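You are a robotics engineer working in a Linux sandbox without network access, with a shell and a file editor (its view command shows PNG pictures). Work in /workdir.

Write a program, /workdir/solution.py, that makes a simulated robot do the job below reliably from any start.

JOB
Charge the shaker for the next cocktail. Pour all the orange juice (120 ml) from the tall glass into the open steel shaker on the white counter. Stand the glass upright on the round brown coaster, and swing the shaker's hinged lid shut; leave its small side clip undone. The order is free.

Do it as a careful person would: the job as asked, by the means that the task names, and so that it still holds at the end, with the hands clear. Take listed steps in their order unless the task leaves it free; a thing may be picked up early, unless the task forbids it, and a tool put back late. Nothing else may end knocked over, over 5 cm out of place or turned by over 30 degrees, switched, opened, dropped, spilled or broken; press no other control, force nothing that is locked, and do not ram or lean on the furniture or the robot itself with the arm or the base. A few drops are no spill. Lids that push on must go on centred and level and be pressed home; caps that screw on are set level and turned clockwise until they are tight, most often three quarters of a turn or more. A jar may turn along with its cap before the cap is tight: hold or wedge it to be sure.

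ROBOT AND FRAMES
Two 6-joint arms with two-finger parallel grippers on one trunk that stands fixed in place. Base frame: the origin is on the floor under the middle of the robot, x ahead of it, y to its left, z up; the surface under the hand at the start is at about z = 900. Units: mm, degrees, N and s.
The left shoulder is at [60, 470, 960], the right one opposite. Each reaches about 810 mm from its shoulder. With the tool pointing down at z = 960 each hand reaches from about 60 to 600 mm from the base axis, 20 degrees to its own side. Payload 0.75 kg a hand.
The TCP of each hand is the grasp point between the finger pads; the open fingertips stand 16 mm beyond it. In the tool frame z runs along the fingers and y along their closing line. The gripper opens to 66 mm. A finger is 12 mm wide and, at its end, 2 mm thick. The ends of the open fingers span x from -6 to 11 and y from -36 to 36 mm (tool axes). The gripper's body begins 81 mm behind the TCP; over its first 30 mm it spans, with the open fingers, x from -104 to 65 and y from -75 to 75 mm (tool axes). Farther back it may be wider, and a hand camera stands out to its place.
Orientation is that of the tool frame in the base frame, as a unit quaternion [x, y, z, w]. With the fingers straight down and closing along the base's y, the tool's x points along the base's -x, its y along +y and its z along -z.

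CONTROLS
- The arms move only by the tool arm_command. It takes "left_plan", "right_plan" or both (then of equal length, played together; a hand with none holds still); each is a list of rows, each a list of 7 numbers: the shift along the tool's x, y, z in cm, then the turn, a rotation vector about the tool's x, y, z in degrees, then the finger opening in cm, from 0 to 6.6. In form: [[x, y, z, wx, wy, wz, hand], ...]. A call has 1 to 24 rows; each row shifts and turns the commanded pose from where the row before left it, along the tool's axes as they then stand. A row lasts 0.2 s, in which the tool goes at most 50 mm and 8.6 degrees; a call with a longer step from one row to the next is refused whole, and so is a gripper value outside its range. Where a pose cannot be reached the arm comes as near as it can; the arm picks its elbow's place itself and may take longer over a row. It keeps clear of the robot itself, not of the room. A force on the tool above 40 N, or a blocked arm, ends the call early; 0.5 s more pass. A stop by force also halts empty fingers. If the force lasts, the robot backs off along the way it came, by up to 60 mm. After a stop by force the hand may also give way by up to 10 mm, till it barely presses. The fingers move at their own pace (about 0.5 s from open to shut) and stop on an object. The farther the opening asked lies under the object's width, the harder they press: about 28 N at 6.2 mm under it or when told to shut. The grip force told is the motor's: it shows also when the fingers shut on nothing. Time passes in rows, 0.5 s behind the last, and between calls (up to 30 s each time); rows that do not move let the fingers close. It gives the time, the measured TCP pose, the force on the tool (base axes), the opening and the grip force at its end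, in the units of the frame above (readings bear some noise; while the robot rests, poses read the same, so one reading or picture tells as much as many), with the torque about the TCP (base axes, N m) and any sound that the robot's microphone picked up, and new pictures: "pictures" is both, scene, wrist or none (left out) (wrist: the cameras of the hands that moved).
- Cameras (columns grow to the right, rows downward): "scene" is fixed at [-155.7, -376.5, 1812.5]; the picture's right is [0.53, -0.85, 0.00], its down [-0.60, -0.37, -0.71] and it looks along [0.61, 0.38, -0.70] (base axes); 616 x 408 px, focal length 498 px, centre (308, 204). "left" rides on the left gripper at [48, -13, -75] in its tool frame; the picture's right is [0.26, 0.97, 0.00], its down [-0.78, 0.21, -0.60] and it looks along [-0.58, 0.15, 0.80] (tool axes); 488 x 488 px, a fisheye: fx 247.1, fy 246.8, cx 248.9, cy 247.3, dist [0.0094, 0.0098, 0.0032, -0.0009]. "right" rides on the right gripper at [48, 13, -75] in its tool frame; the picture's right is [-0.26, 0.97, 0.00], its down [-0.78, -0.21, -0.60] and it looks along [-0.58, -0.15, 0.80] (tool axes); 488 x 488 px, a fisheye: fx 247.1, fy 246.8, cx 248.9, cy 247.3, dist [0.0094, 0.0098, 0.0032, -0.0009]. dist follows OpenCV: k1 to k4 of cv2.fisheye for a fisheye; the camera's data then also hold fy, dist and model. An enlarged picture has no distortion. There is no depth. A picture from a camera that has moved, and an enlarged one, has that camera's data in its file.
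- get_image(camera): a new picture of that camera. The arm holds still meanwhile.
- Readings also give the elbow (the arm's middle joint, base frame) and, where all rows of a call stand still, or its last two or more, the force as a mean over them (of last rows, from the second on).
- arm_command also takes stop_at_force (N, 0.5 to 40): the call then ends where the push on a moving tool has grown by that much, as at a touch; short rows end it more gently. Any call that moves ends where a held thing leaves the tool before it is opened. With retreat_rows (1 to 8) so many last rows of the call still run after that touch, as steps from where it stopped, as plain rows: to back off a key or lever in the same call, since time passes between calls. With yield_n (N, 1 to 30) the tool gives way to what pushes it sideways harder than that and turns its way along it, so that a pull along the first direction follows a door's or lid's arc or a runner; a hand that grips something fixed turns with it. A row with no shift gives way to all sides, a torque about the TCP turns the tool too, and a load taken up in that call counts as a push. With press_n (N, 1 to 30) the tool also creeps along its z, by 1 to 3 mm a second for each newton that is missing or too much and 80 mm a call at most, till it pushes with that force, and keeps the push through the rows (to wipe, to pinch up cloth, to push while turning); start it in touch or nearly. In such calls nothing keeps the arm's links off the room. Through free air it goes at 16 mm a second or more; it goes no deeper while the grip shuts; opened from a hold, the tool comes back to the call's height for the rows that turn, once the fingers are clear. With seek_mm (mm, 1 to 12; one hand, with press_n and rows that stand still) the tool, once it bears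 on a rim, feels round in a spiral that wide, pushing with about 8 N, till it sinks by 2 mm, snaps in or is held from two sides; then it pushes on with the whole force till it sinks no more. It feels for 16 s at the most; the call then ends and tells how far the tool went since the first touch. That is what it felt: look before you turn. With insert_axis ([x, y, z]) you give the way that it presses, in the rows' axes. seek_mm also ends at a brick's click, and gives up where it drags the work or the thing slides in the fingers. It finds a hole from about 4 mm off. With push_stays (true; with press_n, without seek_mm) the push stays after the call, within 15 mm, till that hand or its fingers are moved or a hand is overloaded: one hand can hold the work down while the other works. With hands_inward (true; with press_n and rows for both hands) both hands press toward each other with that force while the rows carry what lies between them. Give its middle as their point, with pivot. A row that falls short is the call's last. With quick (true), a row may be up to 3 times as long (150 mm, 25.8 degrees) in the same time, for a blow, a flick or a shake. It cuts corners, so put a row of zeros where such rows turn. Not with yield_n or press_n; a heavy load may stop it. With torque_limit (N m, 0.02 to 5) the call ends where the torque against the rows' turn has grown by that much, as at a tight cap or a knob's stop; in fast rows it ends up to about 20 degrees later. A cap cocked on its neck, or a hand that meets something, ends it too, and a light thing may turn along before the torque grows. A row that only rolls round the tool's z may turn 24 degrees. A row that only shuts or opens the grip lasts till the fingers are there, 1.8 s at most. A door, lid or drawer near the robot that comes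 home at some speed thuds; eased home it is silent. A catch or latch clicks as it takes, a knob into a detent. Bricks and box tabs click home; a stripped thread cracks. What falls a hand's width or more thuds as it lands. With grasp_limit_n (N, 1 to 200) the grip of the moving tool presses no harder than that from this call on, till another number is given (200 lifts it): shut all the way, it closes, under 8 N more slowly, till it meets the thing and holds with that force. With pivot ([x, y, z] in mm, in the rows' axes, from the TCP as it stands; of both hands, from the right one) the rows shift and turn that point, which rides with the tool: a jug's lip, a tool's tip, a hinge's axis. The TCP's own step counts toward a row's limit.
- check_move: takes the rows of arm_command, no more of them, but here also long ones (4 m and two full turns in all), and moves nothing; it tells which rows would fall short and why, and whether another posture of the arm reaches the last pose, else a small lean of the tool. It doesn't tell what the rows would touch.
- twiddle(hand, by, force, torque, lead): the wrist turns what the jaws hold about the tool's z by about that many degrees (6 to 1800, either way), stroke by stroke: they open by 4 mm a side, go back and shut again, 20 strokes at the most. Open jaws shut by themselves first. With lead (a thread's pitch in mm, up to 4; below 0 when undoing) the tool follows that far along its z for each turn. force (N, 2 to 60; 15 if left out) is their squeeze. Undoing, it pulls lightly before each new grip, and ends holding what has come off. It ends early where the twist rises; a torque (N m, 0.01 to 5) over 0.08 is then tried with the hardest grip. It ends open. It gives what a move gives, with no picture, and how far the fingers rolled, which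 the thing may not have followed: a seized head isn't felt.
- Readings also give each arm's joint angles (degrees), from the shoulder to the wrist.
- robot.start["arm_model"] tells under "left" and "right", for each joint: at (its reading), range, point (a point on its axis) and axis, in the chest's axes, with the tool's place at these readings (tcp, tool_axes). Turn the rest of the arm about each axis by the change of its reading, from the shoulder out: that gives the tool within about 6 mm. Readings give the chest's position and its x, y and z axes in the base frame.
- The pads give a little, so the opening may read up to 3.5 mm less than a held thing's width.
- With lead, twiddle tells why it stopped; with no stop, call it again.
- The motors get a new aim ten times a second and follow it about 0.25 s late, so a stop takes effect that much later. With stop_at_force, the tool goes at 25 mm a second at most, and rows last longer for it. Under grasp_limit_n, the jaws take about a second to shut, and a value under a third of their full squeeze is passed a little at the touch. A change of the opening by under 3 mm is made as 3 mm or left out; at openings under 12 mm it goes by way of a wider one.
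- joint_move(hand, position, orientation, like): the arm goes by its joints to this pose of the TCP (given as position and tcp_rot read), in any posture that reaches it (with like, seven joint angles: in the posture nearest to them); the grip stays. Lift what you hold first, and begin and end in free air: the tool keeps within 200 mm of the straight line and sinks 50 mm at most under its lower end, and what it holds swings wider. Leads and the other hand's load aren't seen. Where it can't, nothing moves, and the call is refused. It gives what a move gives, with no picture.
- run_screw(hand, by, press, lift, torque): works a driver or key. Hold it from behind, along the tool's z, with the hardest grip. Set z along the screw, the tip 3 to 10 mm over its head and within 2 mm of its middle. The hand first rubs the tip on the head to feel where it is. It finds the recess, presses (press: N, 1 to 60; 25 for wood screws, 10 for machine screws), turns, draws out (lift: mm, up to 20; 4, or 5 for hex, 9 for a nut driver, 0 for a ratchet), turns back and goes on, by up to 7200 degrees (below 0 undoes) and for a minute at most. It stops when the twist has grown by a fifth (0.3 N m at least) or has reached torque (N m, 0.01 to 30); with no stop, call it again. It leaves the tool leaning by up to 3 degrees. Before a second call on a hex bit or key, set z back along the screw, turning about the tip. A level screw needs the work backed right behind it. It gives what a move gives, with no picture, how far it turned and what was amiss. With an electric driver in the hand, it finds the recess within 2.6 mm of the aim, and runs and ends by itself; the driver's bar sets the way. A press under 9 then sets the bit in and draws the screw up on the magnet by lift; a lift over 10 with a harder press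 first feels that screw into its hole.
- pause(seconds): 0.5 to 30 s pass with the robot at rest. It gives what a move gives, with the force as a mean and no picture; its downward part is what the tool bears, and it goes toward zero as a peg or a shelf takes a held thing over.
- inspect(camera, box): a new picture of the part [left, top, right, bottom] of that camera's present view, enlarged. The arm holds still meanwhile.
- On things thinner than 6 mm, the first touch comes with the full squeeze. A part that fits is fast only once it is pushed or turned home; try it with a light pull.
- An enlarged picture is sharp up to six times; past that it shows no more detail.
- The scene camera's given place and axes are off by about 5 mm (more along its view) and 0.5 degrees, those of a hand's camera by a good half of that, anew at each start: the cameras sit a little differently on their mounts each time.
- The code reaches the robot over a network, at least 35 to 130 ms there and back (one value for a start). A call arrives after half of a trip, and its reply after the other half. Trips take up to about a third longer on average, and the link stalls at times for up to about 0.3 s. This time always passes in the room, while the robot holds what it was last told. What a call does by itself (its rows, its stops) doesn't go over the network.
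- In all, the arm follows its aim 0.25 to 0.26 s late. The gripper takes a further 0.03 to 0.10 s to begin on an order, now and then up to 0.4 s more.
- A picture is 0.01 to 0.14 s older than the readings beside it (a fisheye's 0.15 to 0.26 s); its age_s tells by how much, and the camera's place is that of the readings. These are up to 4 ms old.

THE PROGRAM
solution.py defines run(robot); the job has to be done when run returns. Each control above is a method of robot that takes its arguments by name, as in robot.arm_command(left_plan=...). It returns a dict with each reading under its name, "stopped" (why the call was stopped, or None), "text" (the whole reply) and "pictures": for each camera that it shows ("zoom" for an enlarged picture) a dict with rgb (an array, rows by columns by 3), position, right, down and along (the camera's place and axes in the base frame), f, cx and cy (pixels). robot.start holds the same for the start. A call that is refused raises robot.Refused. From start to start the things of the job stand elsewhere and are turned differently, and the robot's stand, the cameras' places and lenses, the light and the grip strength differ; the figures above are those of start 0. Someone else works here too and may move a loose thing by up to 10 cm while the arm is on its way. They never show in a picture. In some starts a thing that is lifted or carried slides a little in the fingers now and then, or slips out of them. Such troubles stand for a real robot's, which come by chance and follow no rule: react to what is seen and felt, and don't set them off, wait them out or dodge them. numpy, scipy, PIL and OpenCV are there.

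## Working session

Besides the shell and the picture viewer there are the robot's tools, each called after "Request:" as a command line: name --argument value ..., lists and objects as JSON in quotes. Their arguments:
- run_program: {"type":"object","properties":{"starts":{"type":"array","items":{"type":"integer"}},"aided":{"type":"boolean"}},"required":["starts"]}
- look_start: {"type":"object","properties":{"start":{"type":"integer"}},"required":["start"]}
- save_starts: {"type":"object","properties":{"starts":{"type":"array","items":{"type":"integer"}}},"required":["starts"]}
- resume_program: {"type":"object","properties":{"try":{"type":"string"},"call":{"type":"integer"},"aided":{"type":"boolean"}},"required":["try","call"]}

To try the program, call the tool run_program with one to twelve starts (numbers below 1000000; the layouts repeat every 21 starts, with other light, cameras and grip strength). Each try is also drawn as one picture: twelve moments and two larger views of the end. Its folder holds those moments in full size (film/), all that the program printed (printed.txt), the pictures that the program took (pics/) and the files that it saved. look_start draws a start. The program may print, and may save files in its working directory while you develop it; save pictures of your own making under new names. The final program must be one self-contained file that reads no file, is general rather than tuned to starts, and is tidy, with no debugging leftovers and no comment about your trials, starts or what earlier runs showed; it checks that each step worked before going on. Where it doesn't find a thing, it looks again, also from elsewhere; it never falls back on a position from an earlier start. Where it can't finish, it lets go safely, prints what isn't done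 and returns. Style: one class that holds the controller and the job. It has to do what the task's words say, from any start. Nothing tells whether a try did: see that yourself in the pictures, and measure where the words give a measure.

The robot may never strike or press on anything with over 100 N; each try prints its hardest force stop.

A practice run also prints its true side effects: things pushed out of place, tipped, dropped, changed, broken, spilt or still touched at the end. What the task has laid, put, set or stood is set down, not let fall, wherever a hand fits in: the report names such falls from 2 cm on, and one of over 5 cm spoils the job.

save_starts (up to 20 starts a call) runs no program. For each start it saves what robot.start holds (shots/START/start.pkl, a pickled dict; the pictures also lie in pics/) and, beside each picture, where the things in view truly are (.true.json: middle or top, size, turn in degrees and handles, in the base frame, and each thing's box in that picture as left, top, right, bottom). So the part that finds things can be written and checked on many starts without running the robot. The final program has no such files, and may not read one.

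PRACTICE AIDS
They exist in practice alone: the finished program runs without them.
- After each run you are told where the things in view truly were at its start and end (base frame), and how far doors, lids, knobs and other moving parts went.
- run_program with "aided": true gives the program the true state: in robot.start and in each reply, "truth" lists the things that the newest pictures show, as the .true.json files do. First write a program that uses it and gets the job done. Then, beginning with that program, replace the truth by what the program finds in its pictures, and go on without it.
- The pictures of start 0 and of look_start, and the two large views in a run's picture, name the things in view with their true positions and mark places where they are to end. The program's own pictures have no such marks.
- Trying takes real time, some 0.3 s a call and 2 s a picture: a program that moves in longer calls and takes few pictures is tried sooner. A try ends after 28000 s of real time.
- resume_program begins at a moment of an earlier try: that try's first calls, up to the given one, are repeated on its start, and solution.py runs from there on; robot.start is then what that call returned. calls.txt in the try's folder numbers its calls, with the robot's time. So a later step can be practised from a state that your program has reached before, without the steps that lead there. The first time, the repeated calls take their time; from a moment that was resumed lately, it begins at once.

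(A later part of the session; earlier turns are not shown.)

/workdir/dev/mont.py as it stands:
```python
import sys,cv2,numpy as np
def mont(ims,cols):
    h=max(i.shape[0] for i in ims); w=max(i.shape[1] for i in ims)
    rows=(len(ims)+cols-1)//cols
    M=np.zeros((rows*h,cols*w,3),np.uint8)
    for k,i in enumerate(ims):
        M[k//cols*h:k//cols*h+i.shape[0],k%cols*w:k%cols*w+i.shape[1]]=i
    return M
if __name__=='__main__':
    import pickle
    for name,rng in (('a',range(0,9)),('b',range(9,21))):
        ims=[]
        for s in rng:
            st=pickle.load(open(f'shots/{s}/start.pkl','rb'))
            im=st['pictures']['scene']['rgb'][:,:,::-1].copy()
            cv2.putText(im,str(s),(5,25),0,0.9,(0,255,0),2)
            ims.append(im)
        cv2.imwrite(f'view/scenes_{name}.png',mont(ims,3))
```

View /workdir/view/scenes_a.png

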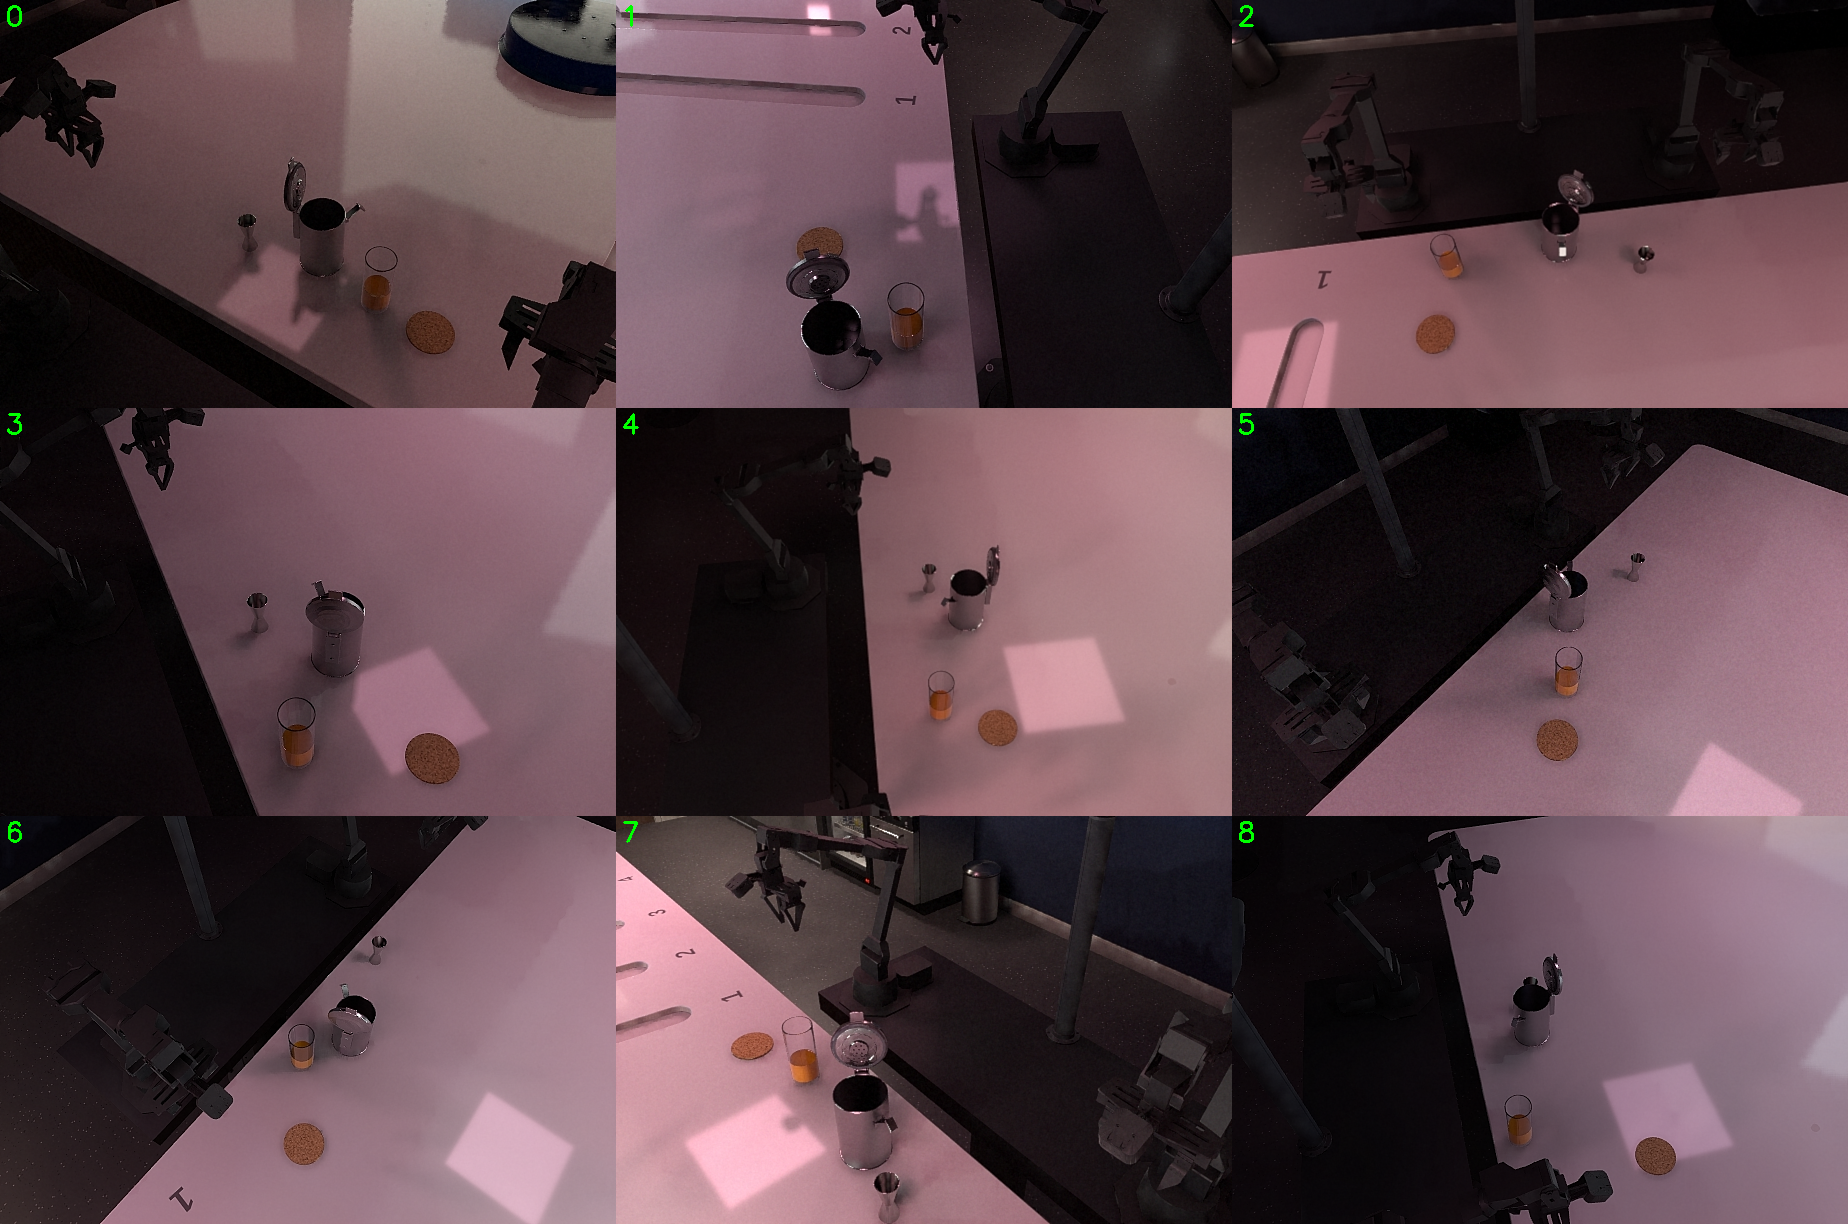

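View /workdir/view/scenes_b.png

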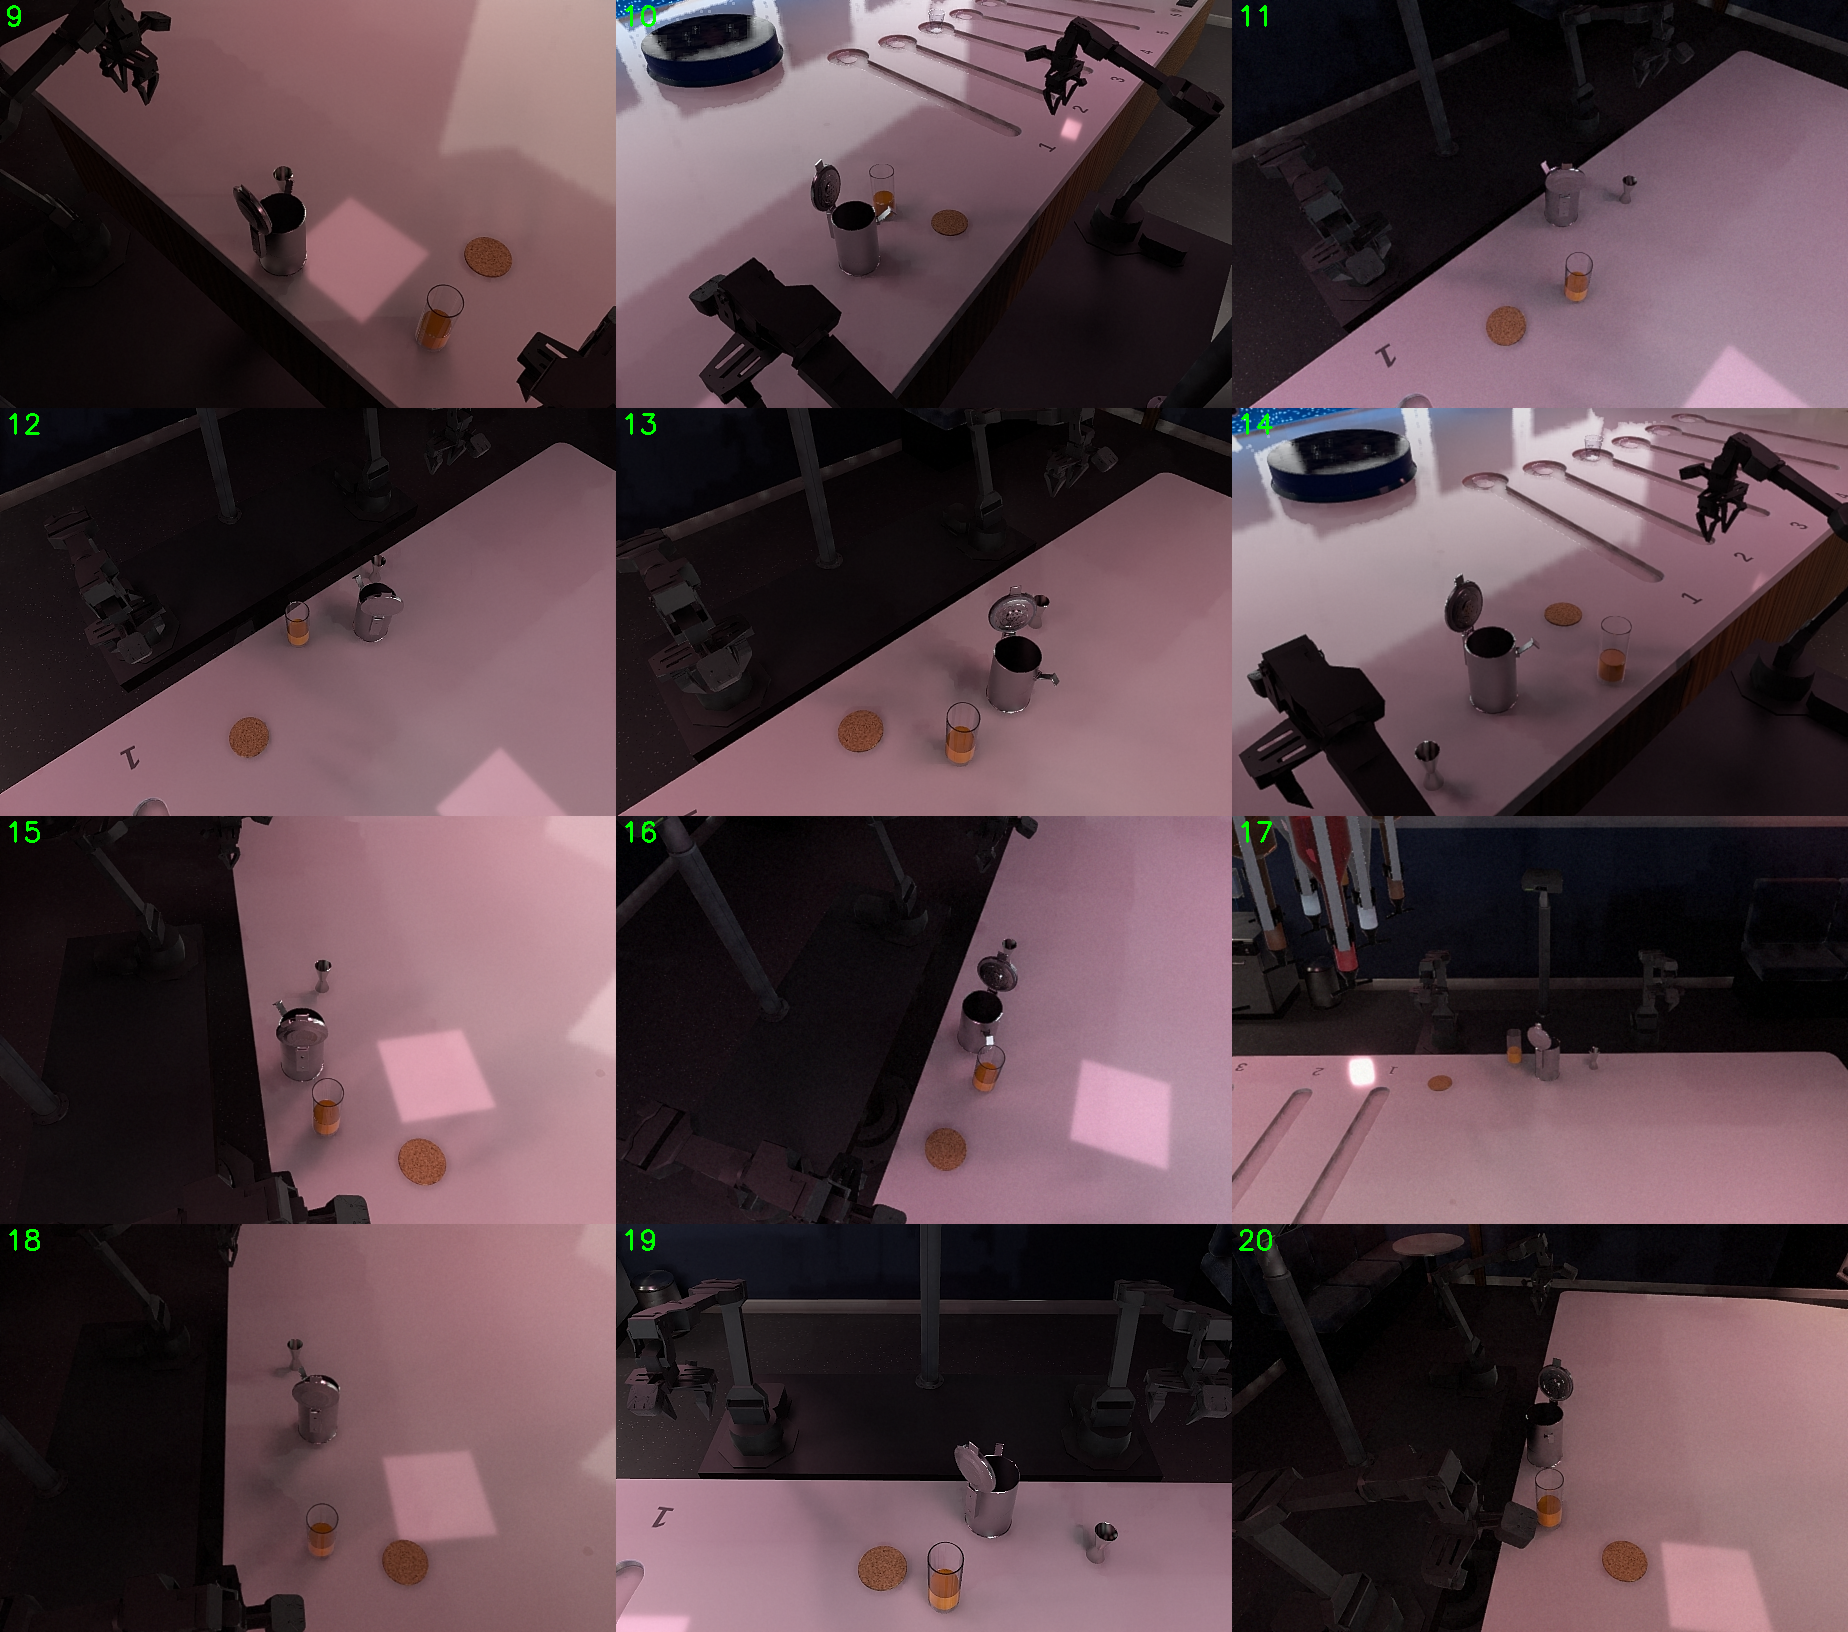

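```bash
cd /workdir && cat > solution.py <<'E'
import numpy as np
def run(robot):
    tr = robot.start["truth"]
    print(tr)
    things = tr if isinstance(tr, list) else tr.get("things", tr)
    print(type(things))
    seen=set()
    for th in things:
        if th["name"] in ("tall glass", "left steel shaker", "left steel shaker lid") and th["name"] not in seen:
            seen.add(th["name"])
            b = th["box"]
            cx, cy = (b[0]+b[2])/2, (b[1]+b[3])/2
            h = max(b[2]-b[0], b[3]-b[1])/2+12
            r = robot.inspect(camera="scene", box=[int(cx-h), int(cy-h), int(cx+h), int(cy+h)])
            print(r["text"])
            print({k:(v if k!='rgb' else v.shape) for k,v in r["pictures"]["zoom"].items()})
E
```

```text
(no output)
```

Request:
run_program --starts '[7]' --aided true

```text
start 7: the program crashed; ended at 0 s after 0 calls; force stops 0; side effects: none; picture: runs/003_start7/film.png
truly, at the start (base frame, mm): tall glass middle [427.0, -235.0, 975.0], turned -11.0 degrees; left steel shaker middle [443.0, 17.0, 982.0], turned 142.0 degrees; coaster middle [468.0, -416.0, 903.0], turned -176.0 degrees; left steel shaker lid middle [408.0, -28.0, 1115.0], turned to 95.0 degrees (shut 0.0, open 105.0); left steel shaker clip middle [446.0, 96.0, 1039.0], turned to 50.0 degrees (shut 0.0, open 50.0); spirit measure middle [500.0, 164.0, 944.0], turned -90.0 degrees
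truly, at the end (base frame, mm): tall glass middle [427.0, -235.0, 975.0], turned -11.0 degrees; left steel shaker middle [443.0, 17.0, 982.0], turned 142.0 degrees; coaster middle [468.0, -416.0, 903.0], turned -176.0 degrees; left steel shaker lid middle [408.0, -28.0, 1115.0], turned to 95.0 degrees (shut 0.0, open 105.0); left steel shaker clip middle [446.0, 96.0, 1039.0], turned to 50.0 degrees (shut 0.0, open 50.0); spirit measure middle [500.0, 164.0, 944.0], turned -90.0 degrees
truly, parts that move: left steel shaker lid turns from 0 (shut) to 105 (open) degrees: 95 at the start, 95 to 95 on the way, 95 at the end; left steel shaker clip turns from 0 (shut) to 50 (open) degrees: 50 at the start, 50 to 50 on the way, 50 at the end
[{'name': 'tall glass', 'centre': [427.0, -235.0, 975.0], 'size': [64.0, 62.0, 150.0], 'yaw': -11.0, 'tilt': 0, 'foot_top_z': [900.0, 1050.0]}, {'name': 'left steel shaker', 'centre': [443.0, 17.0, 982.0], 'size': [105.0, 117.0, 164.0], 'yaw': 142.0, 'tilt': 0, 'foot_top_z': [900.0, 1064.0]}, {'name': 'coaster', 'centre': [468.0, -416.0, 903.0], 'size': [100.0, 100.0, 6.0], 'yaw': -176.0, 'tilt': 0, 'foot_top_z': [900.0, 906.0]}, {'name': 'left steel shaker lid', 'centre': [408.0, -28.0, 1115.0], 'handles': [[404.0, -33.0, 1177.0]], 'moves': 'turns', 'axis': [0.79, -0.61, 0.0], 'pivot': [411.0, -24.0, 1058.0], 'now': 95.0, 'shut_open': [0.0, 105.0]}, {'name': 'left steel shaker clip', 'centre': [446.0, 96.0, 1039.0], 'handles': [[446.0, 114.0, 1043.0]], 'moves': 'turns', 'axis': [-1.0, 0.0, 0.0], 'pivot': [446.0, 75.0, 1025.0], 'now': 50.0, 'shut_open': [0.0, 50.0]}, {'name': 'spirit measure', 'centre': [500.0, 164.0, 944.0], 'size': [44.0, 42.0, 88.0], 'yaw': -90.0, 'tilt': 0, 'foot_top_z': [900.0, 988.0]}]
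<class 'list'>
Traceback (most recent call last):
  File "solution.py", line 11, in run
    b = th["box"]
        ~~^^^^^^^
KeyError: 'box'
```

```bash
cd /workdir && cat > solution.py <<'E'
import numpy as np
def run(robot):
    cam = robot.start["pictures"]["scene"]
    for th in robot.start["truth"]:
        if th["name"] in ("tall glass", "left steel shaker", "left steel shaker lid"):
            d = np.array(th["centre"]) - cam["position"]
            z = d @ cam["along"]
            cx, cy = cam["cx"] + cam["f"] * (d @ cam["right"]) / z, cam["cy"] + cam["f"] * (d @ cam["down"]) / z
            h = cam["f"] * 110 / z
            r = robot.inspect(camera="scene", box=[int(cx-h), int(cy-h), int(cx+h), int(cy+h)])
            print({k:(v if k!='rgb' else v.shape) for k,v in r["pictures"]["zoom"].items()})
    print(r["text"], r.keys())
E
```

```text
(no output)
```

Request:
run_program --starts '[7,14]' --aided true

```text
start 7: the program ran to its end; ended at 0 s after 3 calls; force stops 0; side effects: none; picture: runs/004_start7/film.png
truly, at the start (base frame, mm): tall glass middle [427.0, -235.0, 975.0], turned -11.0 degrees; left steel shaker middle [443.0, 17.0, 982.0], turned 142.0 degrees; coaster middle [468.0, -416.0, 903.0], turned -176.0 degrees; left steel shaker lid middle [408.0, -28.0, 1115.0], turned to 95.0 degrees (shut 0.0, open 105.0); left steel shaker clip middle [446.0, 96.0, 1039.0], turned to 50.0 degrees (shut 0.0, open 50.0); spirit measure middle [500.0, 164.0, 944.0], turned -90.0 degrees
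truly, at the end (base frame, mm): tall glass middle [427.0, -235.0, 975.0], turned -11.0 degrees; left steel shaker middle [443.0, 17.0, 982.0], turned 142.0 degrees; coaster middle [468.0, -416.0, 903.0], turned -176.0 degrees; left steel shaker lid middle [408.0, -28.0, 1115.0], turned to 95.0 degrees (shut 0.0, open 105.0); left steel shaker clip middle [446.0, 96.0, 1039.0], turned to 50.0 degrees (shut 0.0, open 50.0); spirit measure middle [500.0, 164.0, 944.0], turned -90.0 degrees
truly, parts that move: left steel shaker lid turns from 0 (shut) to 105 (open) degrees: 95 at the start, 95 to 95 on the way, 95 at the end; left steel shaker clip turns from 0 (shut) to 50 (open) degrees: 50 at the start, 50 to 50 on the way, 50 at the end
{'position': array([ 830.4,  650.5, 1767.6]), 'right': array([-0.7551,  0.6556,  0.    ]), 'down': array([ 0.3974,  0.4577, -0.7953]), 'along': array([-0.5214, -0.6005, -0.6062]), 'f': 2264.1, 'cx': 821.0, 'cy': 84.8, 'age_s': 0.123, 'rgb': (408, 616, 3)}
{'position': array([ 830.4,  650.5, 1767.6]), 'right': array([-0.7551,  0.6556,  0.    ]), 'down': array([ 0.3974,  0.4577, -0.7953]), 'along': array([-0.5214, -0.6005, -0.6062]), 'f': 1954.5, 'cx': 536.4, 'cy': -129.0, 'age_s': 0.12, 'rgb': (408, 616, 3)}
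{'position': array([ 830.4,  650.5, 1767.6]), 'right': array([-0.7551,  0.6556,  0.    ]), 'down': array([ 0.3974,  0.4577, -0.7953]), 'along': array([-0.5214, -0.6005, -0.6062]), 'f': 1889.9, 'cx': 542.3, 'cy': 131.5, 'age_s': 0.106, 'rgb': (408, 616, 3)}
3.37 times; it has an f, cx and cy of its own dict_keys(['stopped', 'text', '3.37 times; it has an f, cx and cy of its own', 'truth', 'pictures'])

start 14: the program ran to its end; ended at 0 s after 3 calls; force stops 0; side effects: none; picture: runs/004_start14/film.png
truly, at the start (base frame, mm): tall glass middle [323.0, -145.0, 975.0], turned -4.0 degrees; left steel shaker middle [469.0, 82.0, 982.0], turned -80.0 degrees; coaster middle [558.0, -242.0, 903.0], turned -72.0 degrees; left steel shaker lid middle [524.0, 92.0, 1115.0], turned to 95.0 degrees (shut 0.0, open 105.0); spirit measure middle [380.0, 300.0, 944.0], turned -90.0 degrees
truly, at the end (base frame, mm): tall glass middle [323.0, -145.0, 975.0], turned -4.0 degrees; left steel shaker middle [469.0, 82.0, 982.0], turned -80.0 degrees; coaster middle [558.0, -242.0, 903.0], turned -72.0 degrees; left steel shaker lid middle [524.0, 92.0, 1115.0], turned to 95.0 degrees (shut 0.0, open 105.0); spirit measure middle [380.0, 300.0, 944.0], turned -90.0 degrees
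truly, parts that move: left steel shaker lid turns from 0 (shut) to 105 (open) degrees: 95 at the start, 95 to 95 on the way, 95 at the end
{'position': array([-158.4,  564.3, 1710.4]), 'right': array([-0.7023, -0.7119,  0.    ]), 'down': array([-0.4265,  0.4208, -0.8006]), 'along': array([ 0.57  , -0.5623, -0.5991]), 'f': 2074.1, 'cx': -0.0, 'cy': 49.0, 'age_s': 0.069, 'rgb': (408, 616, 3)}
{'position': array([-158.4,  564.3, 1710.4]), 'right': array([-0.7023, -0.7119,  0.    ]), 'down': array([-0.4265,  0.4208, -0.8006]), 'along': array([ 0.57  , -0.5623, -0.5991]), 'f': 1975.4, 'cx': 488.7, 'cy': -3.9, 'age_s': 0.082, 'rgb': (408, 616, 3)}
{'position': array([-158.4,  564.3, 1710.4]), 'right': array([-0.7023, -0.7119,  0.    ]), 'down': array([-0.4265,  0.4208, -0.8006]), 'along': array([ 0.57  , -0.5623, -0.5991]), 'f': 1885.6, 'cx': 576.9, 'cy': 230.0, 'age_s': 0.085, 'rgb': (408, 616, 3)}
3.71 times; it has an f, cx and cy of its own dict_keys(['stopped', 'text', '3.71 times; it has an f, cx and cy of its own', 'truth', 'pictures'])
```

```bash
cd /workdir && ls -R runs/004_start7 | head -40; cat runs/004_start7/calls.txt; python3 - <<'E'
import glob,cv2,sys,numpy as np
sys.path.insert(0,'dev')
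from mont import mont
ims=[]
for r in ('004_start7','004_start14'):
    for f in sorted(glob.glob(f'runs/{r}/pics/*zoom*.png')):
        im=cv2.imread(f)
        im=(255*(im/255.)**0.7).astype(np.uint8)
        ims.append(im[:,80:536])
cv2.imwrite('view/z.png',mont(ims,3))
E
```

```text
runs/004_start7:
calls.txt
film
film.png
pics
printed.txt
solution.py

runs/004_start7/film:
00_0s.png
01_0s.png
02_0s.png
03_0s.png
04_0s.png
05_0s.png
06_0s.png
07_0s.png
08_0s.png
09_0s.png
10_0s.png
11_0s.png

runs/004_start7/pics:
000_left.json
000_left.png
000_right.json
000_right.png
000_scene.json
000_scene.png
001_zoom.json
001_zoom.png
002_zoom.json
002_zoom.png
003_zoom.json
003_zoom.png
1 0.1 s inspect
2 0.2 s inspect
3 0.3 s inspect
```

View /workdir/view/z.png

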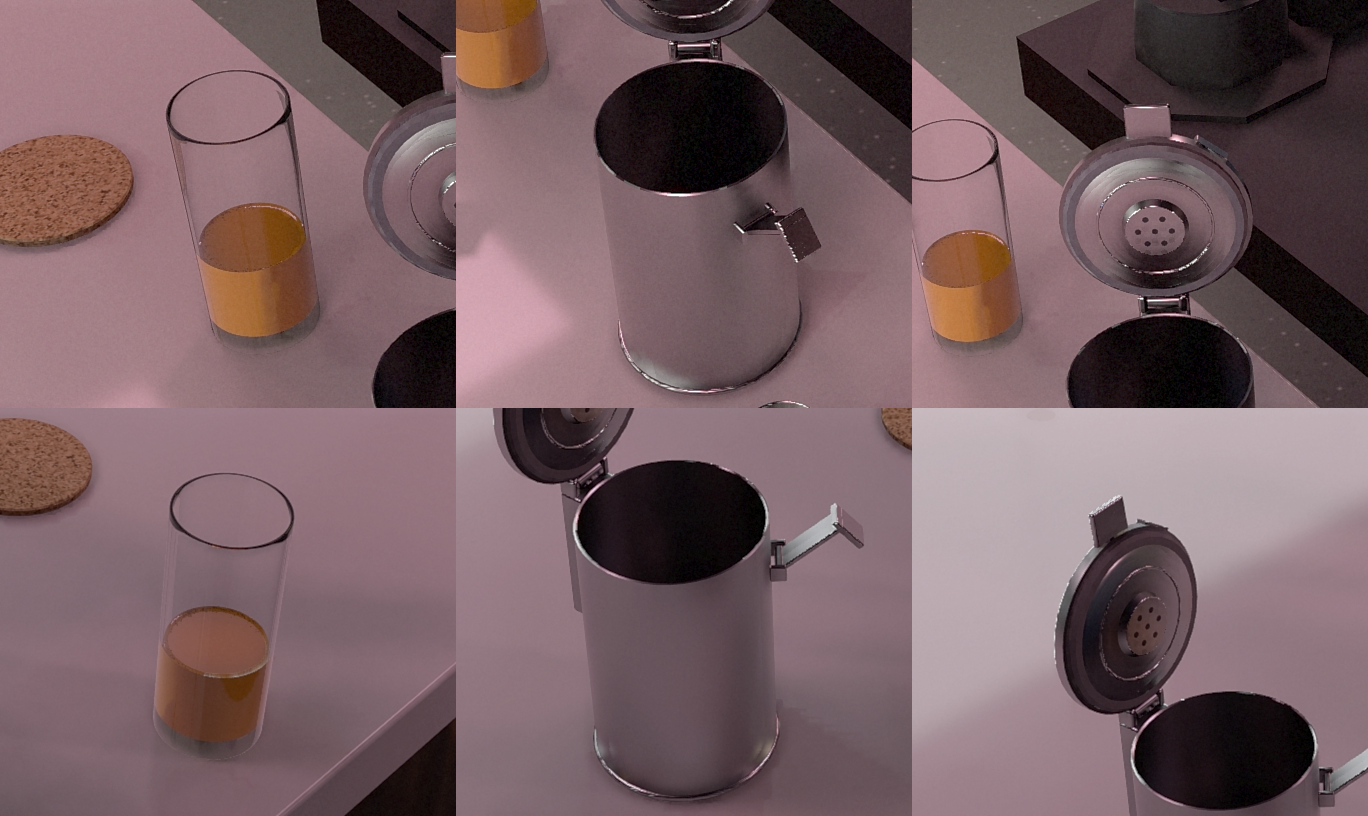

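```bash
cd /workdir && cat > dev/kin.py <<'E'
import numpy as np
from scipy.spatial.transform import Rotation as Rot
L1, L2, L3, BEND = 305.8, 300.0, 199.8, np.radians(11.2)
SH = {"left": np.array([60., 470, 960]), "right": np.array([60., -470, 960])}
SIGN = {"left": np.array([-1, 1, 1, -1, 1, -1.]), "right": np.ones(6)}
TT = np.array([[0, 0, 1], [0, 1, 0], [-1, 0, 0.]])
def rx(a): c, s = np.cos(a), np.sin(a); return np.array([[1,0,0],[0,c,-s],[0,s,c]])
def ry(a): c, s = np.cos(a), np.sin(a); return np.array([[c,0,s],[0,1,0],[-s,0,c]])
def rz(a): c, s = np.cos(a), np.sin(a); return np.array([[c,-s,0],[s,c,0],[0,0,1]])
def fk(hand, q7):
    q = np.radians(np.delete(np.array(q7, float), 2)) * SIGN[hand]
    R = rz(q[0]) @ ry(q[1] + q[2] - np.pi/2) @ rx(q[3]) @ ry(q[4]) @ rx(q[5]) @ TT
    W = SH[hand] + rz(q[0]) @ np.array([L1*np.sin(q[1]+BEND) + L2*np.sin(q[1]+q[2]), 0, L1*np.cos(q[1]+BEND) + L2*np.cos(q[1]+q[2])])
    return W + L3 * R[:, 2], R
def ik(hand, p, R, flip=-1):
    W = p - L3 * R[:, 2] - SH[hand]
    q0 = np.arctan2(W[1], W[0]); r = np.hypot(W[0], W[1]); d = np.linalg.norm(W)
    c = (d*d - L1*L1 - L2*L2) / (2*L1*L2)
    if abs(c) > 1: return None
    e = np.arccos(c)
    up = np.arctan2(r, W[2]) - np.arctan2(L2*np.sin(e), L1 + L2*np.cos(e))
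    q1 = up - BEND; q2 = e + BEND
    M = (rz(q0) @ ry(q1 + q2 - np.pi/2)).T @ R @ TT.T
    q4 = flip*np.arccos(np.clip(M[0,0], -1, 1))
    q3 = np.arctan2(flip*M[1,0], -flip*M[2,0]); q5 = np.arctan2(flip*M[0,1], flip*M[0,2])
    return np.insert(np.degrees(np.array([q0,q1,q2,q3,q4,q5]) * SIGN[hand]), 2, 0)
def frame(az, pitch, roll=0):
    return rz(np.radians(az)) @ ry(np.radians(pitch)) @ rx(np.radians(roll)) @ TT
E
cat dev/kin.py > solution.py; cat >> solution.py <<'E'
import pickle
def run(robot):
    log=[]
    T={t["name"]:t for t in robot.start["truth"]}
    g=np.array(T["tall glass"]["centre"]); h="right"
    az=np.degrees(np.arctan2(g[1]-SH[h][1], g[0]-SH[h][0]))
    R=frame(az,5)
    def show(tag,r,pc,Rc):
        p=np.array(r[h+"_position"]); Rm=Rot.from_quat(r[h+"_tcp_rot"]).as_matrix()
        pf,Rf=fk(h,r[h+"_joint angles"])
        print(tag,"t",r["time"],"err(tool)",(Rc.T@(p-pc)).round(1),Rot.from_matrix(Rc.T@Rm).as_rotvec(degrees=True).round(2),"dq",(np.array(r[h+"_joint angles"])-ik(h,pc,Rc)).round(1),"fk",(pf-p).round(1),"F",r[h+"_contact_force"],r["stopped"])
        log.append((tag,r,pc.copy(),Rc.copy()))
    p=np.array([g[0],g[1],1100.])-R[:,2]*160
    q=ik(h,p,R); print(q)
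    r=robot.joint_move(hand=h,position=p.tolist(),orientation=Rot.from_matrix(R).as_quat().tolist(),like=q.tolist())
    print(r["text"])
    show("jm",r,p,R)
    def step(tag,d,n=1,pics=None):
        nonlocal p
        kw={} if pics is None else {"pictures":pics}
        r=robot.arm_command(right_plan=[[d[0]/10/n,d[1]/10/n,d[2]/10/n,0,0,0,6.6]]*n,**kw)
        p=p+R@np.array(d,float)
        show(tag+str(d),r,p,R)
        return r
    step("zero",[0,0,0]); step("zero",[0,0,0],pics="both")
    r=step("down",[110,0,0],6,"both"); print(r["text"])
    for i in range(8): step("lat",[0,1,0])
    for i in range(12): step("lat",[0,-1,0])
    step("lat",[0,4,0],pics="wrist")
    for i in range(6): step("up",[-2,0,0])
    for i in range(6): step("up",[2,0,0])
    step("fw",[0,0,40],4,"wrist")
    step("fw",[0,0,30],4,"wrist")
    step("fw",[0,0,30],4,"both")
    r=robot.inspect(camera="right",box=[100,80,380,360])
    print(r["text"],{k:(v if k!='rgb' else v.shape) for k,v in r["pictures"]["zoom"].items()})
    r=robot.pause(seconds=2); show("pause",r,p,R)
    pickle.dump(log,open("log.pkl","wb"))
E
```

```text
(no output)
```

Request:
run_program --starts '[0]' --aided true

```text
start 0: the program ran to its end; ended at 41 s after 42 calls; force stops 0; side effects: none; picture: runs/005_start0/film.png
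truly, at the start (base frame, mm): tall glass middle [460.0, -163.0, 975.0], turned -169.0 degrees; left steel shaker middle [501.0, 2.0, 982.0], turned 12.0 degrees; coaster middle [452.0, -294.0, 903.0], turned -42.0 degrees; left steel shaker lid middle [489.0, 58.0, 1115.0], turned to 95.0 degrees (shut 0.0, open 105.0); spirit measure middle [450.0, 168.0, 944.0], turned -90.0 degrees
truly, at the end (base frame, mm): tall glass middle [460.0, -163.0, 975.0], turned -169.0 degrees; left steel shaker middle [501.0, 2.0, 982.0], turned 12.0 degrees; coaster middle [452.0, -294.0, 903.0], turned -42.0 degrees; left steel shaker lid middle [489.0, 58.0, 1115.0], turned to 95.0 degrees (shut 0.0, open 105.0); left steel shaker clip middle [560.0, -51.0, 1039.0], turned to 50.0 degrees (shut 0.0, open 50.0); spirit measure middle [450.0, 168.0, 944.0], turned -90.0 degrees
truly, parts that move: left steel shaker lid turns from 0 (shut) to 105 (open) degrees: 95 at the start, 95 to 95 on the way, 95 at the end; left steel shaker clip turns from 0 (shut) to 50 (open) degrees: 50 at the start, 50 to 50 on the way, 50 at the end
0.04] dq [-0.1  1.   0.   0.6 -0.2  0.1 -0. ] fk [-0.  -0.3 -0. ] F [2.6, 4.6, -15.5] None
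up[-2, 0, 0] t 26.4 err(tool) [12.3 -0.  -1.1] [-0.03  2.03 -0.01] dq [-0.1  1.2  0.   0.8 -0.2  0.1 -0. ] fk [-0.3 -0.3 -0. ] F [1.3, 2.1, -16.8] None
up[-2, 0, 0] t 27.2 err(tool) [12.4  0.  -1.2] [-0.18  2.02 -0.02] dq [-0.1  1.3  0.   0.7 -0.2  0.1  0.1] fk [ 0.3  0.1 -0.4] F [0.9, 1.9, -16.5] None
up[-2, 0, 0] t 28.0 err(tool) [12.8 -0.2 -1.7] [ 0.07  2.13 -0.06] dq [-0.1  1.2  0.   0.9 -0.2  0.2 -0. ] fk [-0.1 -0.1 -0.7] F [0.4, 1.9, -17.2] None
up[-2, 0, 0] t 28.8 err(tool) [13.2  0.  -1.1] [-0.08  2.12 -0.07] dq [-0.1  1.3  0.   0.8 -0.3  0.   0.1] fk [-0.1  0.   0. ] F [1.0, 2.1, -17.3] None
up[2, 0, 0] t 29.6 err(tool) [10.7  0.1 -0.9] [-0.18  2.02 -0.02] dq [-0.1  0.8  0.   0.6 -0.3  0.8  0.1] fk [-0.2 -0.2 -0.4] F [0.5, 1.3, -6.0] None
up[2, 0, 0] t 30.4 err(tool) [ 5.5  0.  -0.8] [-0.27  1.13  0.1 ] dq [-0.1  0.2  0.   0.4 -0.3  0.6  0.2] fk [-0.4 -0.2 -0.5] F [-1.2, -3.2, 2.8] None
up[2, 0, 0] t 31.2 err(tool) [ 1.5  0.3 -0.8] [-0.17  0.51  0.15] dq [-0.1 -0.3  0.   0.2 -0.3  0.8  0.2] fk [-0.1 -0.3 -0.4] F [-0.1, -2.4, 8.2] None
up[2, 0, 0] t 32.1 err(tool) [ 0.4 -0.  -0.1] [-0.16  0.36  0.1 ] dq [-0.1 -0.3  0.  -0.  -0.3  0.7  0.2] fk [-0.2  0.1 -0.2] F [-0.1, -3.0, 10.7] None
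up[2, 0, 0] t 32.9 err(tool) [-1.2 -0.   0.3] [-0.06  0.1   0.1 ] dq [-0.1 -0.5  0.  -0.2 -0.2  0.8  0.2] fk [0.1 0.  0.4] F [1.4, -0.6, 11.7] None
up[2, 0, 0] t 33.7 err(tool) [-0.8 -0.   0.2] [-0.06  0.1   0.1 ] dq [-0.1 -0.3  0.  -0.1 -0.2  0.7  0.1] fk [-0.1 -0.2 -0.2] F [2.2, -0.8, 11.2] None
fw[0, 0, 40] t 35.1 err(tool) [ 6.4 -0.2 -3.6] [-0.01  1.23  0.06] dq [-0.1 -0.2  0.   0.8 -0.2  0.6  0.2] fk [-0.1 -0.   0.1] F [-8.6, -10.0, 6.2] None
fw[0, 0, 30] t 36.5 err(tool) [ 6.5  0.  -3.7] [-0.09  1.2   0.13] dq [-0.  -0.   0.   0.8 -0.   0.5  0.1] fk [ 0.2  0.1 -0.6] F [-9.5, -9.4, 6.8] None
fw[0, 0, 30] t 37.9 err(tool) [ 5.  -0.8 -3.8] [0.02 0.79 0.08] dq [-0.2 -0.2  0.   0.9 -0.3  0.1  0.2] fk [-0.2 -0.1 -0.1] F [-9.1, -8.9, 1.6] None
1.29 times; it has an f, cx and cy of its own {'position': array([ 332.1, -245.9,  951.2]), 'right': array([-0.5682,  0.7815,  0.2578]), 'down': array([-0.2824, -0.4794,  0.8309]), 'along': array([0.7729, 0.3993, 0.493 ]), 'f': 319.4, 'cx': 263.7, 'cy': 302.5, 'age_s': 0.162, 'rgb': (488, 488, 3)}
pause t 40.6 err(tool) [ 4.3 -0.6 -2.4] [-0.01  0.72  0.06] dq [-0.2 -0.1  0.   0.6 -0.2  0.2  0.2] fk [ 0.1 -0.5  0.1] F [-8.4, -8.4, 2.1] None
```

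```bash
cd /workdir && grep -v '^left_\|^chest' runs/005_start0/printed.txt | head -52 | cut -c1-190; ls runs/005_start0 runs/005_start0/pics | tr '\n' ' '; python3 - <<'E'
import glob,cv2,sys,numpy as np
sys.path.insert(0,'dev')
from mont import mont
fs=sorted(glob.glob('runs/005_start0/pics/*right.png'))[1:]+sorted(glob.glob('runs/005_start0/pics/*zoom.png'))+sorted(glob.glob('runs/005_start0/pics/*scene.png'))[-1:]
print(fs)
ims=[cv2.imread(f)[:,-488:] for f in fs]
del ims[2]; del ims[2]
cv2.imwrite('view/z.png',mont(ims,3))
E
```

```text
[ 3.75062387e+01 -3.76404676e+01  0.00000000e+00  1.47609552e+02
  1.85653041e-14 -1.49690846e+01 -1.76769413e-14]
time: 3.2
right_position: [336.4, -258.9, 1106.0]
right_tcp_rot: [-0.238, 0.708, 0.215, 0.63]
right_contact_force: [10.4, 8.3, 4.1]
right_torque: [-0.25, 0.41, -0.04]
right_width: 65.9
right_gripper_force: 0.1
right_joint angles: [37.3, -36.5, 0.0, 147.5, -0.3, -14.3, 0.4]
right_elbow: [-43.7, -549.2, 1237.1]
jm t 3.2 err(tool) [ 7.7 -0.8  3.6] [0.09 1.58 0.27] dq [-0.2  1.1  0.  -0.1 -0.3  0.7  0.4] fk [ 0.1 -0.1 -0.4] F [10.4, 8.3, 4.1] None
zero[0, 0, 0] t 4.0 err(tool) [ 7.7 -0.8  3.4] [0.09 1.48 0.07] dq [-0.1  1.1  0.  -0.  -0.3  0.5  0.3] fk [-0.2  0.4 -0.5] F [8.9, 9.6, 4.4] None
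zero[0, 0, 0] t 4.8 err(tool) [ 7.9 -0.8  3.3] [0.09 1.48 0.07] dq [-0.1  1.1  0.  -0.  -0.3  0.5  0.3] fk [-0.1  0.5 -0.3] F [8.5, 7.9, 3.5] None
down[110, 0, 0] t 6.7 err(tool) [-1.9  0.6 -0. ] [-0.17  0.15  0.2 ] dq [-0.1 -0.7  0.  -0.2 -0.4  1.1  0.3] fk [ 0.1 -0.2  0.2] F [-0.4, 1.9, 12.2] None
time: 6.7
right_position: [325.7, -265.3, 1006.3]
right_tcp_rot: [-0.237, 0.699, 0.219, 0.638]
right_contact_force: [-0.4, 1.9, 12.2]
right_torque: [-0.18, 0.34, -0.01]
right_width: 65.9
right_gripper_force: 0.1
right_joint angles: [37.4, -19.9, 0.0, 162.4, -0.4, -47.4, 0.3]
right_elbow: [23.9, -497.9, 1262.1]
right joints allow a turn about the tool's z of: [170.0, -170.0]
lat[0, 1, 0] t 7.6 err(tool) [-0.8 -0.8 -0.1] [0.02 0.13 0.03] dq [-0.3 -0.4  0.  -0.1 -0.6  0.7  0.3] fk [-0.1  0.3  0.3] F [2.6, -0.9, 11.8] None
lat[0, 1, 0] t 8.4 err(tool) [-0.7 -0.6 -0.3] [-0.06  0.1   0.1 ] dq [-0.2 -0.4  0.  -0.1 -0.4  0.7  0.3] fk [0.1 0.4 0.4] F [1.2, -1.8, 6.0] None
lat[0, 1, 0] t 9.2 err(tool) [-0.7 -0.2 -0.1] [-0.06  0.1   0.1 ] dq [-0.1 -0.3  0.  -0.  -0.2  0.6  0.1] fk [-0.4  0.1 -0.5] F [0.0, -2.2, 7.9] None
lat[0, 1, 0] t 10.0 err(tool) [-0.5 -0.6 -0.2] [-0.09  0.18  0.13] dq [-0.3 -0.4  0.  -0.  -0.4  0.6  0.3] fk [-0.2 -0.  -0.4] F [0.7, -2.9, 8.1] None
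lat[0, 1, 0] t 10.8 err(tool) [-0.2 -0.1 -0.2] [-0.09  0.18  0.13] dq [-0.1 -0.4  0.  -0.  -0.1  0.6  0.1] fk [ 0.  -0.3 -0.1] F [0.9, -1.9, 8.4] None
lat[0, 1, 0] t 11.6 err(tool) [-0.1 -0.4 -0.3] [0.02 0.28 0.08] dq [-0.2 -0.3  0.  -0.  -0.3  0.5  0.2] fk [ 0.1 -0.2 -0.3] F [0.1, -2.9, 9.7] None
lat[0, 1, 0] t 12.4 err(tool) [ 0.3 -0.5 -0.4] [-0.01  0.21  0.05] dq [-0.2 -0.3  0.  -0.  -0.4  0.5  0.2] fk [-0.1  0.2  0.1] F [1.4, -3.5, 10.8] None
lat[0, 1, 0] t 13.2 err(tool) [ 0.4 -0.9 -0.5] [0.02 0.28 0.08] dq [-0.4 -0.3  0.   0.  -0.5  0.6  0.3] fk [0.1 0.1 0.1] F [1.6, -2.1, 4.6] None
lat[0, -1, 0] t 14.1 err(tool) [ 0.7  0.4 -0.5] [0.02 0.28 0.08] dq [ 0.2 -0.3  0.   0.1  0.2  0.5 -0.1] fk [-0.3 -0.1 -0.2] F [-0.7, 1.8, 5.3] None
lat[0, -1, 0] t 14.9 err(tool) [ 0.9  0.8 -0.6] [-0.06  0.3   0.  ] dq [ 0.2 -0.3  0.   0.1  0.   0.5 -0.1] fk [-0.2  0.   0. ] F [-4.5, -0.5, 8.5] None
lat[0, -1, 0] t 15.7 err(tool) [ 1.3  0.4 -0.5] [-0.08  0.38  0.03] dq [-0.  -0.3  0.   0.1 -0.2  0.5  0.1] fk [-0.2  0.   0.5] F [-3.3, -0.4, 8.9] None
lat[0, -1, 0] t 16.5 err(tool) [ 1.7  0.7 -0.5] [-0.08  0.38  0.03] dq [ 0.1 -0.2  0.   0.1  0.1  0.5 -0.1] fk [ 0.1 -0.2  0.3] F [-4.3, -0.5, 10.6] None
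lat[0, -1, 0] t 17.3 err(tool) [ 1.6  0.9 -0.7] [-0.16  0.41 -0.05] dq [ 0.2 -0.1  0.   0.2  0.2  0.5 -0.2] fk [-0.1 -0.2 -0.4] F [-3.9, 0.0, 5.6] None
lat[0, -1, 0] t 18.1 err(tool) [ 1.8  0.8 -0.8] [-0.13  0.48 -0.03] dq [ 0.3 -0.1  0.   0.2  0.2  0.5 -0.1] fk [-0.2  0.1 -0.2] F [-4.1, 0.3, 5.3] None
lat[0, -1, 0] t 18.9 err(tool) [ 2.   1.  -0.8] [-0.18  0.49 -0.03] dq [ 0.3 -0.1  0.   0.2  0.2  0.5 -0.2] fk [-0.1 -0.   0. ] F [-3.8, 1.0, 6.8] None
lat[0, -1, 0] t 19.8 err(tool) [ 2.   0.4 -0.9] [-0.26  0.51 -0.11] dq [-0.  -0.1  0.   0.2 -0.2  0.5 -0. ] fk [ 0.1  0.1 -0.1] F [-3.9, 0.2, 7.4] None
lat[0, -1, 0] t 20.6 err(tool) [ 2.1  0.9 -1. ] [-0.05  0.51 -0.1 ] dq [ 0.2 -0.1  0.   0.2  0.2  0.5 -0.1] fk [0.1 0.1 0. ] F [-4.1, -0.8, 8.6] None
lat[0, -1, 0] t 21.4 err(tool) [ 2.3  0.7 -1. ] [-0.13  0.48 -0.03] dq [ 0.2 -0.1  0.   0.2  0.2  0.5 -0.2] fk [0.1 0.1 0.2] F [-3.1, -0.8, 8.3] None
lat[0, -1, 0] t 22.3 err(tool) [ 2.5  0.3 -0.9] [-0.16  0.56 -0.  ] dq [-0.  -0.1  0.   0.3 -0.2  0.5  0.1] fk [-0.3 -0.2 -0.3] F [-3.4, 0.1, 7.8] None
lat[0, -1, 0] t 23.1 err(tool) [ 2.5  0.9 -1. ] [-0.16  0.56 -0.  ] dq [ 0.2 -0.2  0.   0.3  0.   0.5 -0.1] fk [-0.3 -0.1 -0.3] F [-4.0, 0.2, 8.9] None
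lat[0, 4, 0] t 23.9 err(tool) [ 2.  -0.7 -0.8] [0.01 0.43 0.13] dq [-0.3 -0.   0.   0.2 -0.5  0.4  0.3] fk [-0.1  0.2 -0.2] F [-1.4, -4.4, 7.9] None
up[-2, 0, 0] t 24.7 err(tool) [ 5.4 -0.1 -0.8] [-0.06  0.82  0.  ] dq [-0.1  0.4  0.   0.4 -0.1 -0.   0.1] fk [ 0.2 -0.2  0.4] F [1.9, -1.5, -5.9] None
up[-2, 0, 0] t 25.6 err(tool) [10.2  0.1 -0.7] [-0.11  1.69 -0.04] dq [-0.1  1.   0.   0.6 -0.2  0.1 -0. ] fk [-0.  -0.3 -0. ] F [2.6, 4.6, -15.5] None
up[-2, 0, 0] t 26.4 err(tool) [12.3 -0.  -1.1] [-0.03  2.03 -0.01] dq [-0.1  1.2  0.   0.8 -0.2  0.1 -0. ] fk [-0.3 -0.3 -0. ] F [1.3, 2.1, -16.8] None
up[-2, 0, 0] t 27.2 err(tool) [12.4  0.  -1.2] [-0.18  2.02 -0.02] dq [-0.1  1.3  0.   0.7 -0.2  0.1  0.1] fk [ 0.3  0.1 -0.4] F [0.9, 1.9, -16.5] None
up[-2, 0, 0] t 28.0 err(tool) [12.8 -0.2 -1.7] [ 0.07  2.13 -0.06] dq [-0.1  1.2  0.   0.9 -0.2  0.2 -0. ] fk [-0.1 -0.1 -0.7] F [0.4, 1.9, -17.2] None
up[-2, 0, 0] t 28.8 err(tool) [13.2  0.  -1.1] [-0.08  2.12 -0.07] dq [-0.1  1.3  0.   0.8 -0.3  0.   0.1] fk [-0.1  0.   0. ] F [1.0, 2.1, -17.3] None
runs/005_start0: calls.txt film film.png log.pkl pics printed.txt solution.py  runs/005_start0/pics: 000_left.json 000_left.png 000_right.json 000_right.png 000_scene.json 000_scene.png 003_right.json 003_right.png 003_scene.json 003_scene.png 004_right.json 004_right.png 004_scene.json 004_scene.png 027_right.json 027_right.png 042_right.json 042_right.png 044_right.json 044_right.png 045_right.json 045_right.png 045_scene.json 045_scene.png 046_zoom.json 046_zoom.png ['runs/005_start0/pics/003_right.png', 'runs/005_start0/pics/004_right.png', 'runs/005_start0/pics/027_right.png', 'runs/005_start0/pics/042_right.png', 'runs/005_start0/pics/044_right.png', 'runs/005_start0/pics/045_right.png', 'runs/005_start0/pics/046_zoom.png',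 'runs/005_start0/pics/045_scene.png']
```

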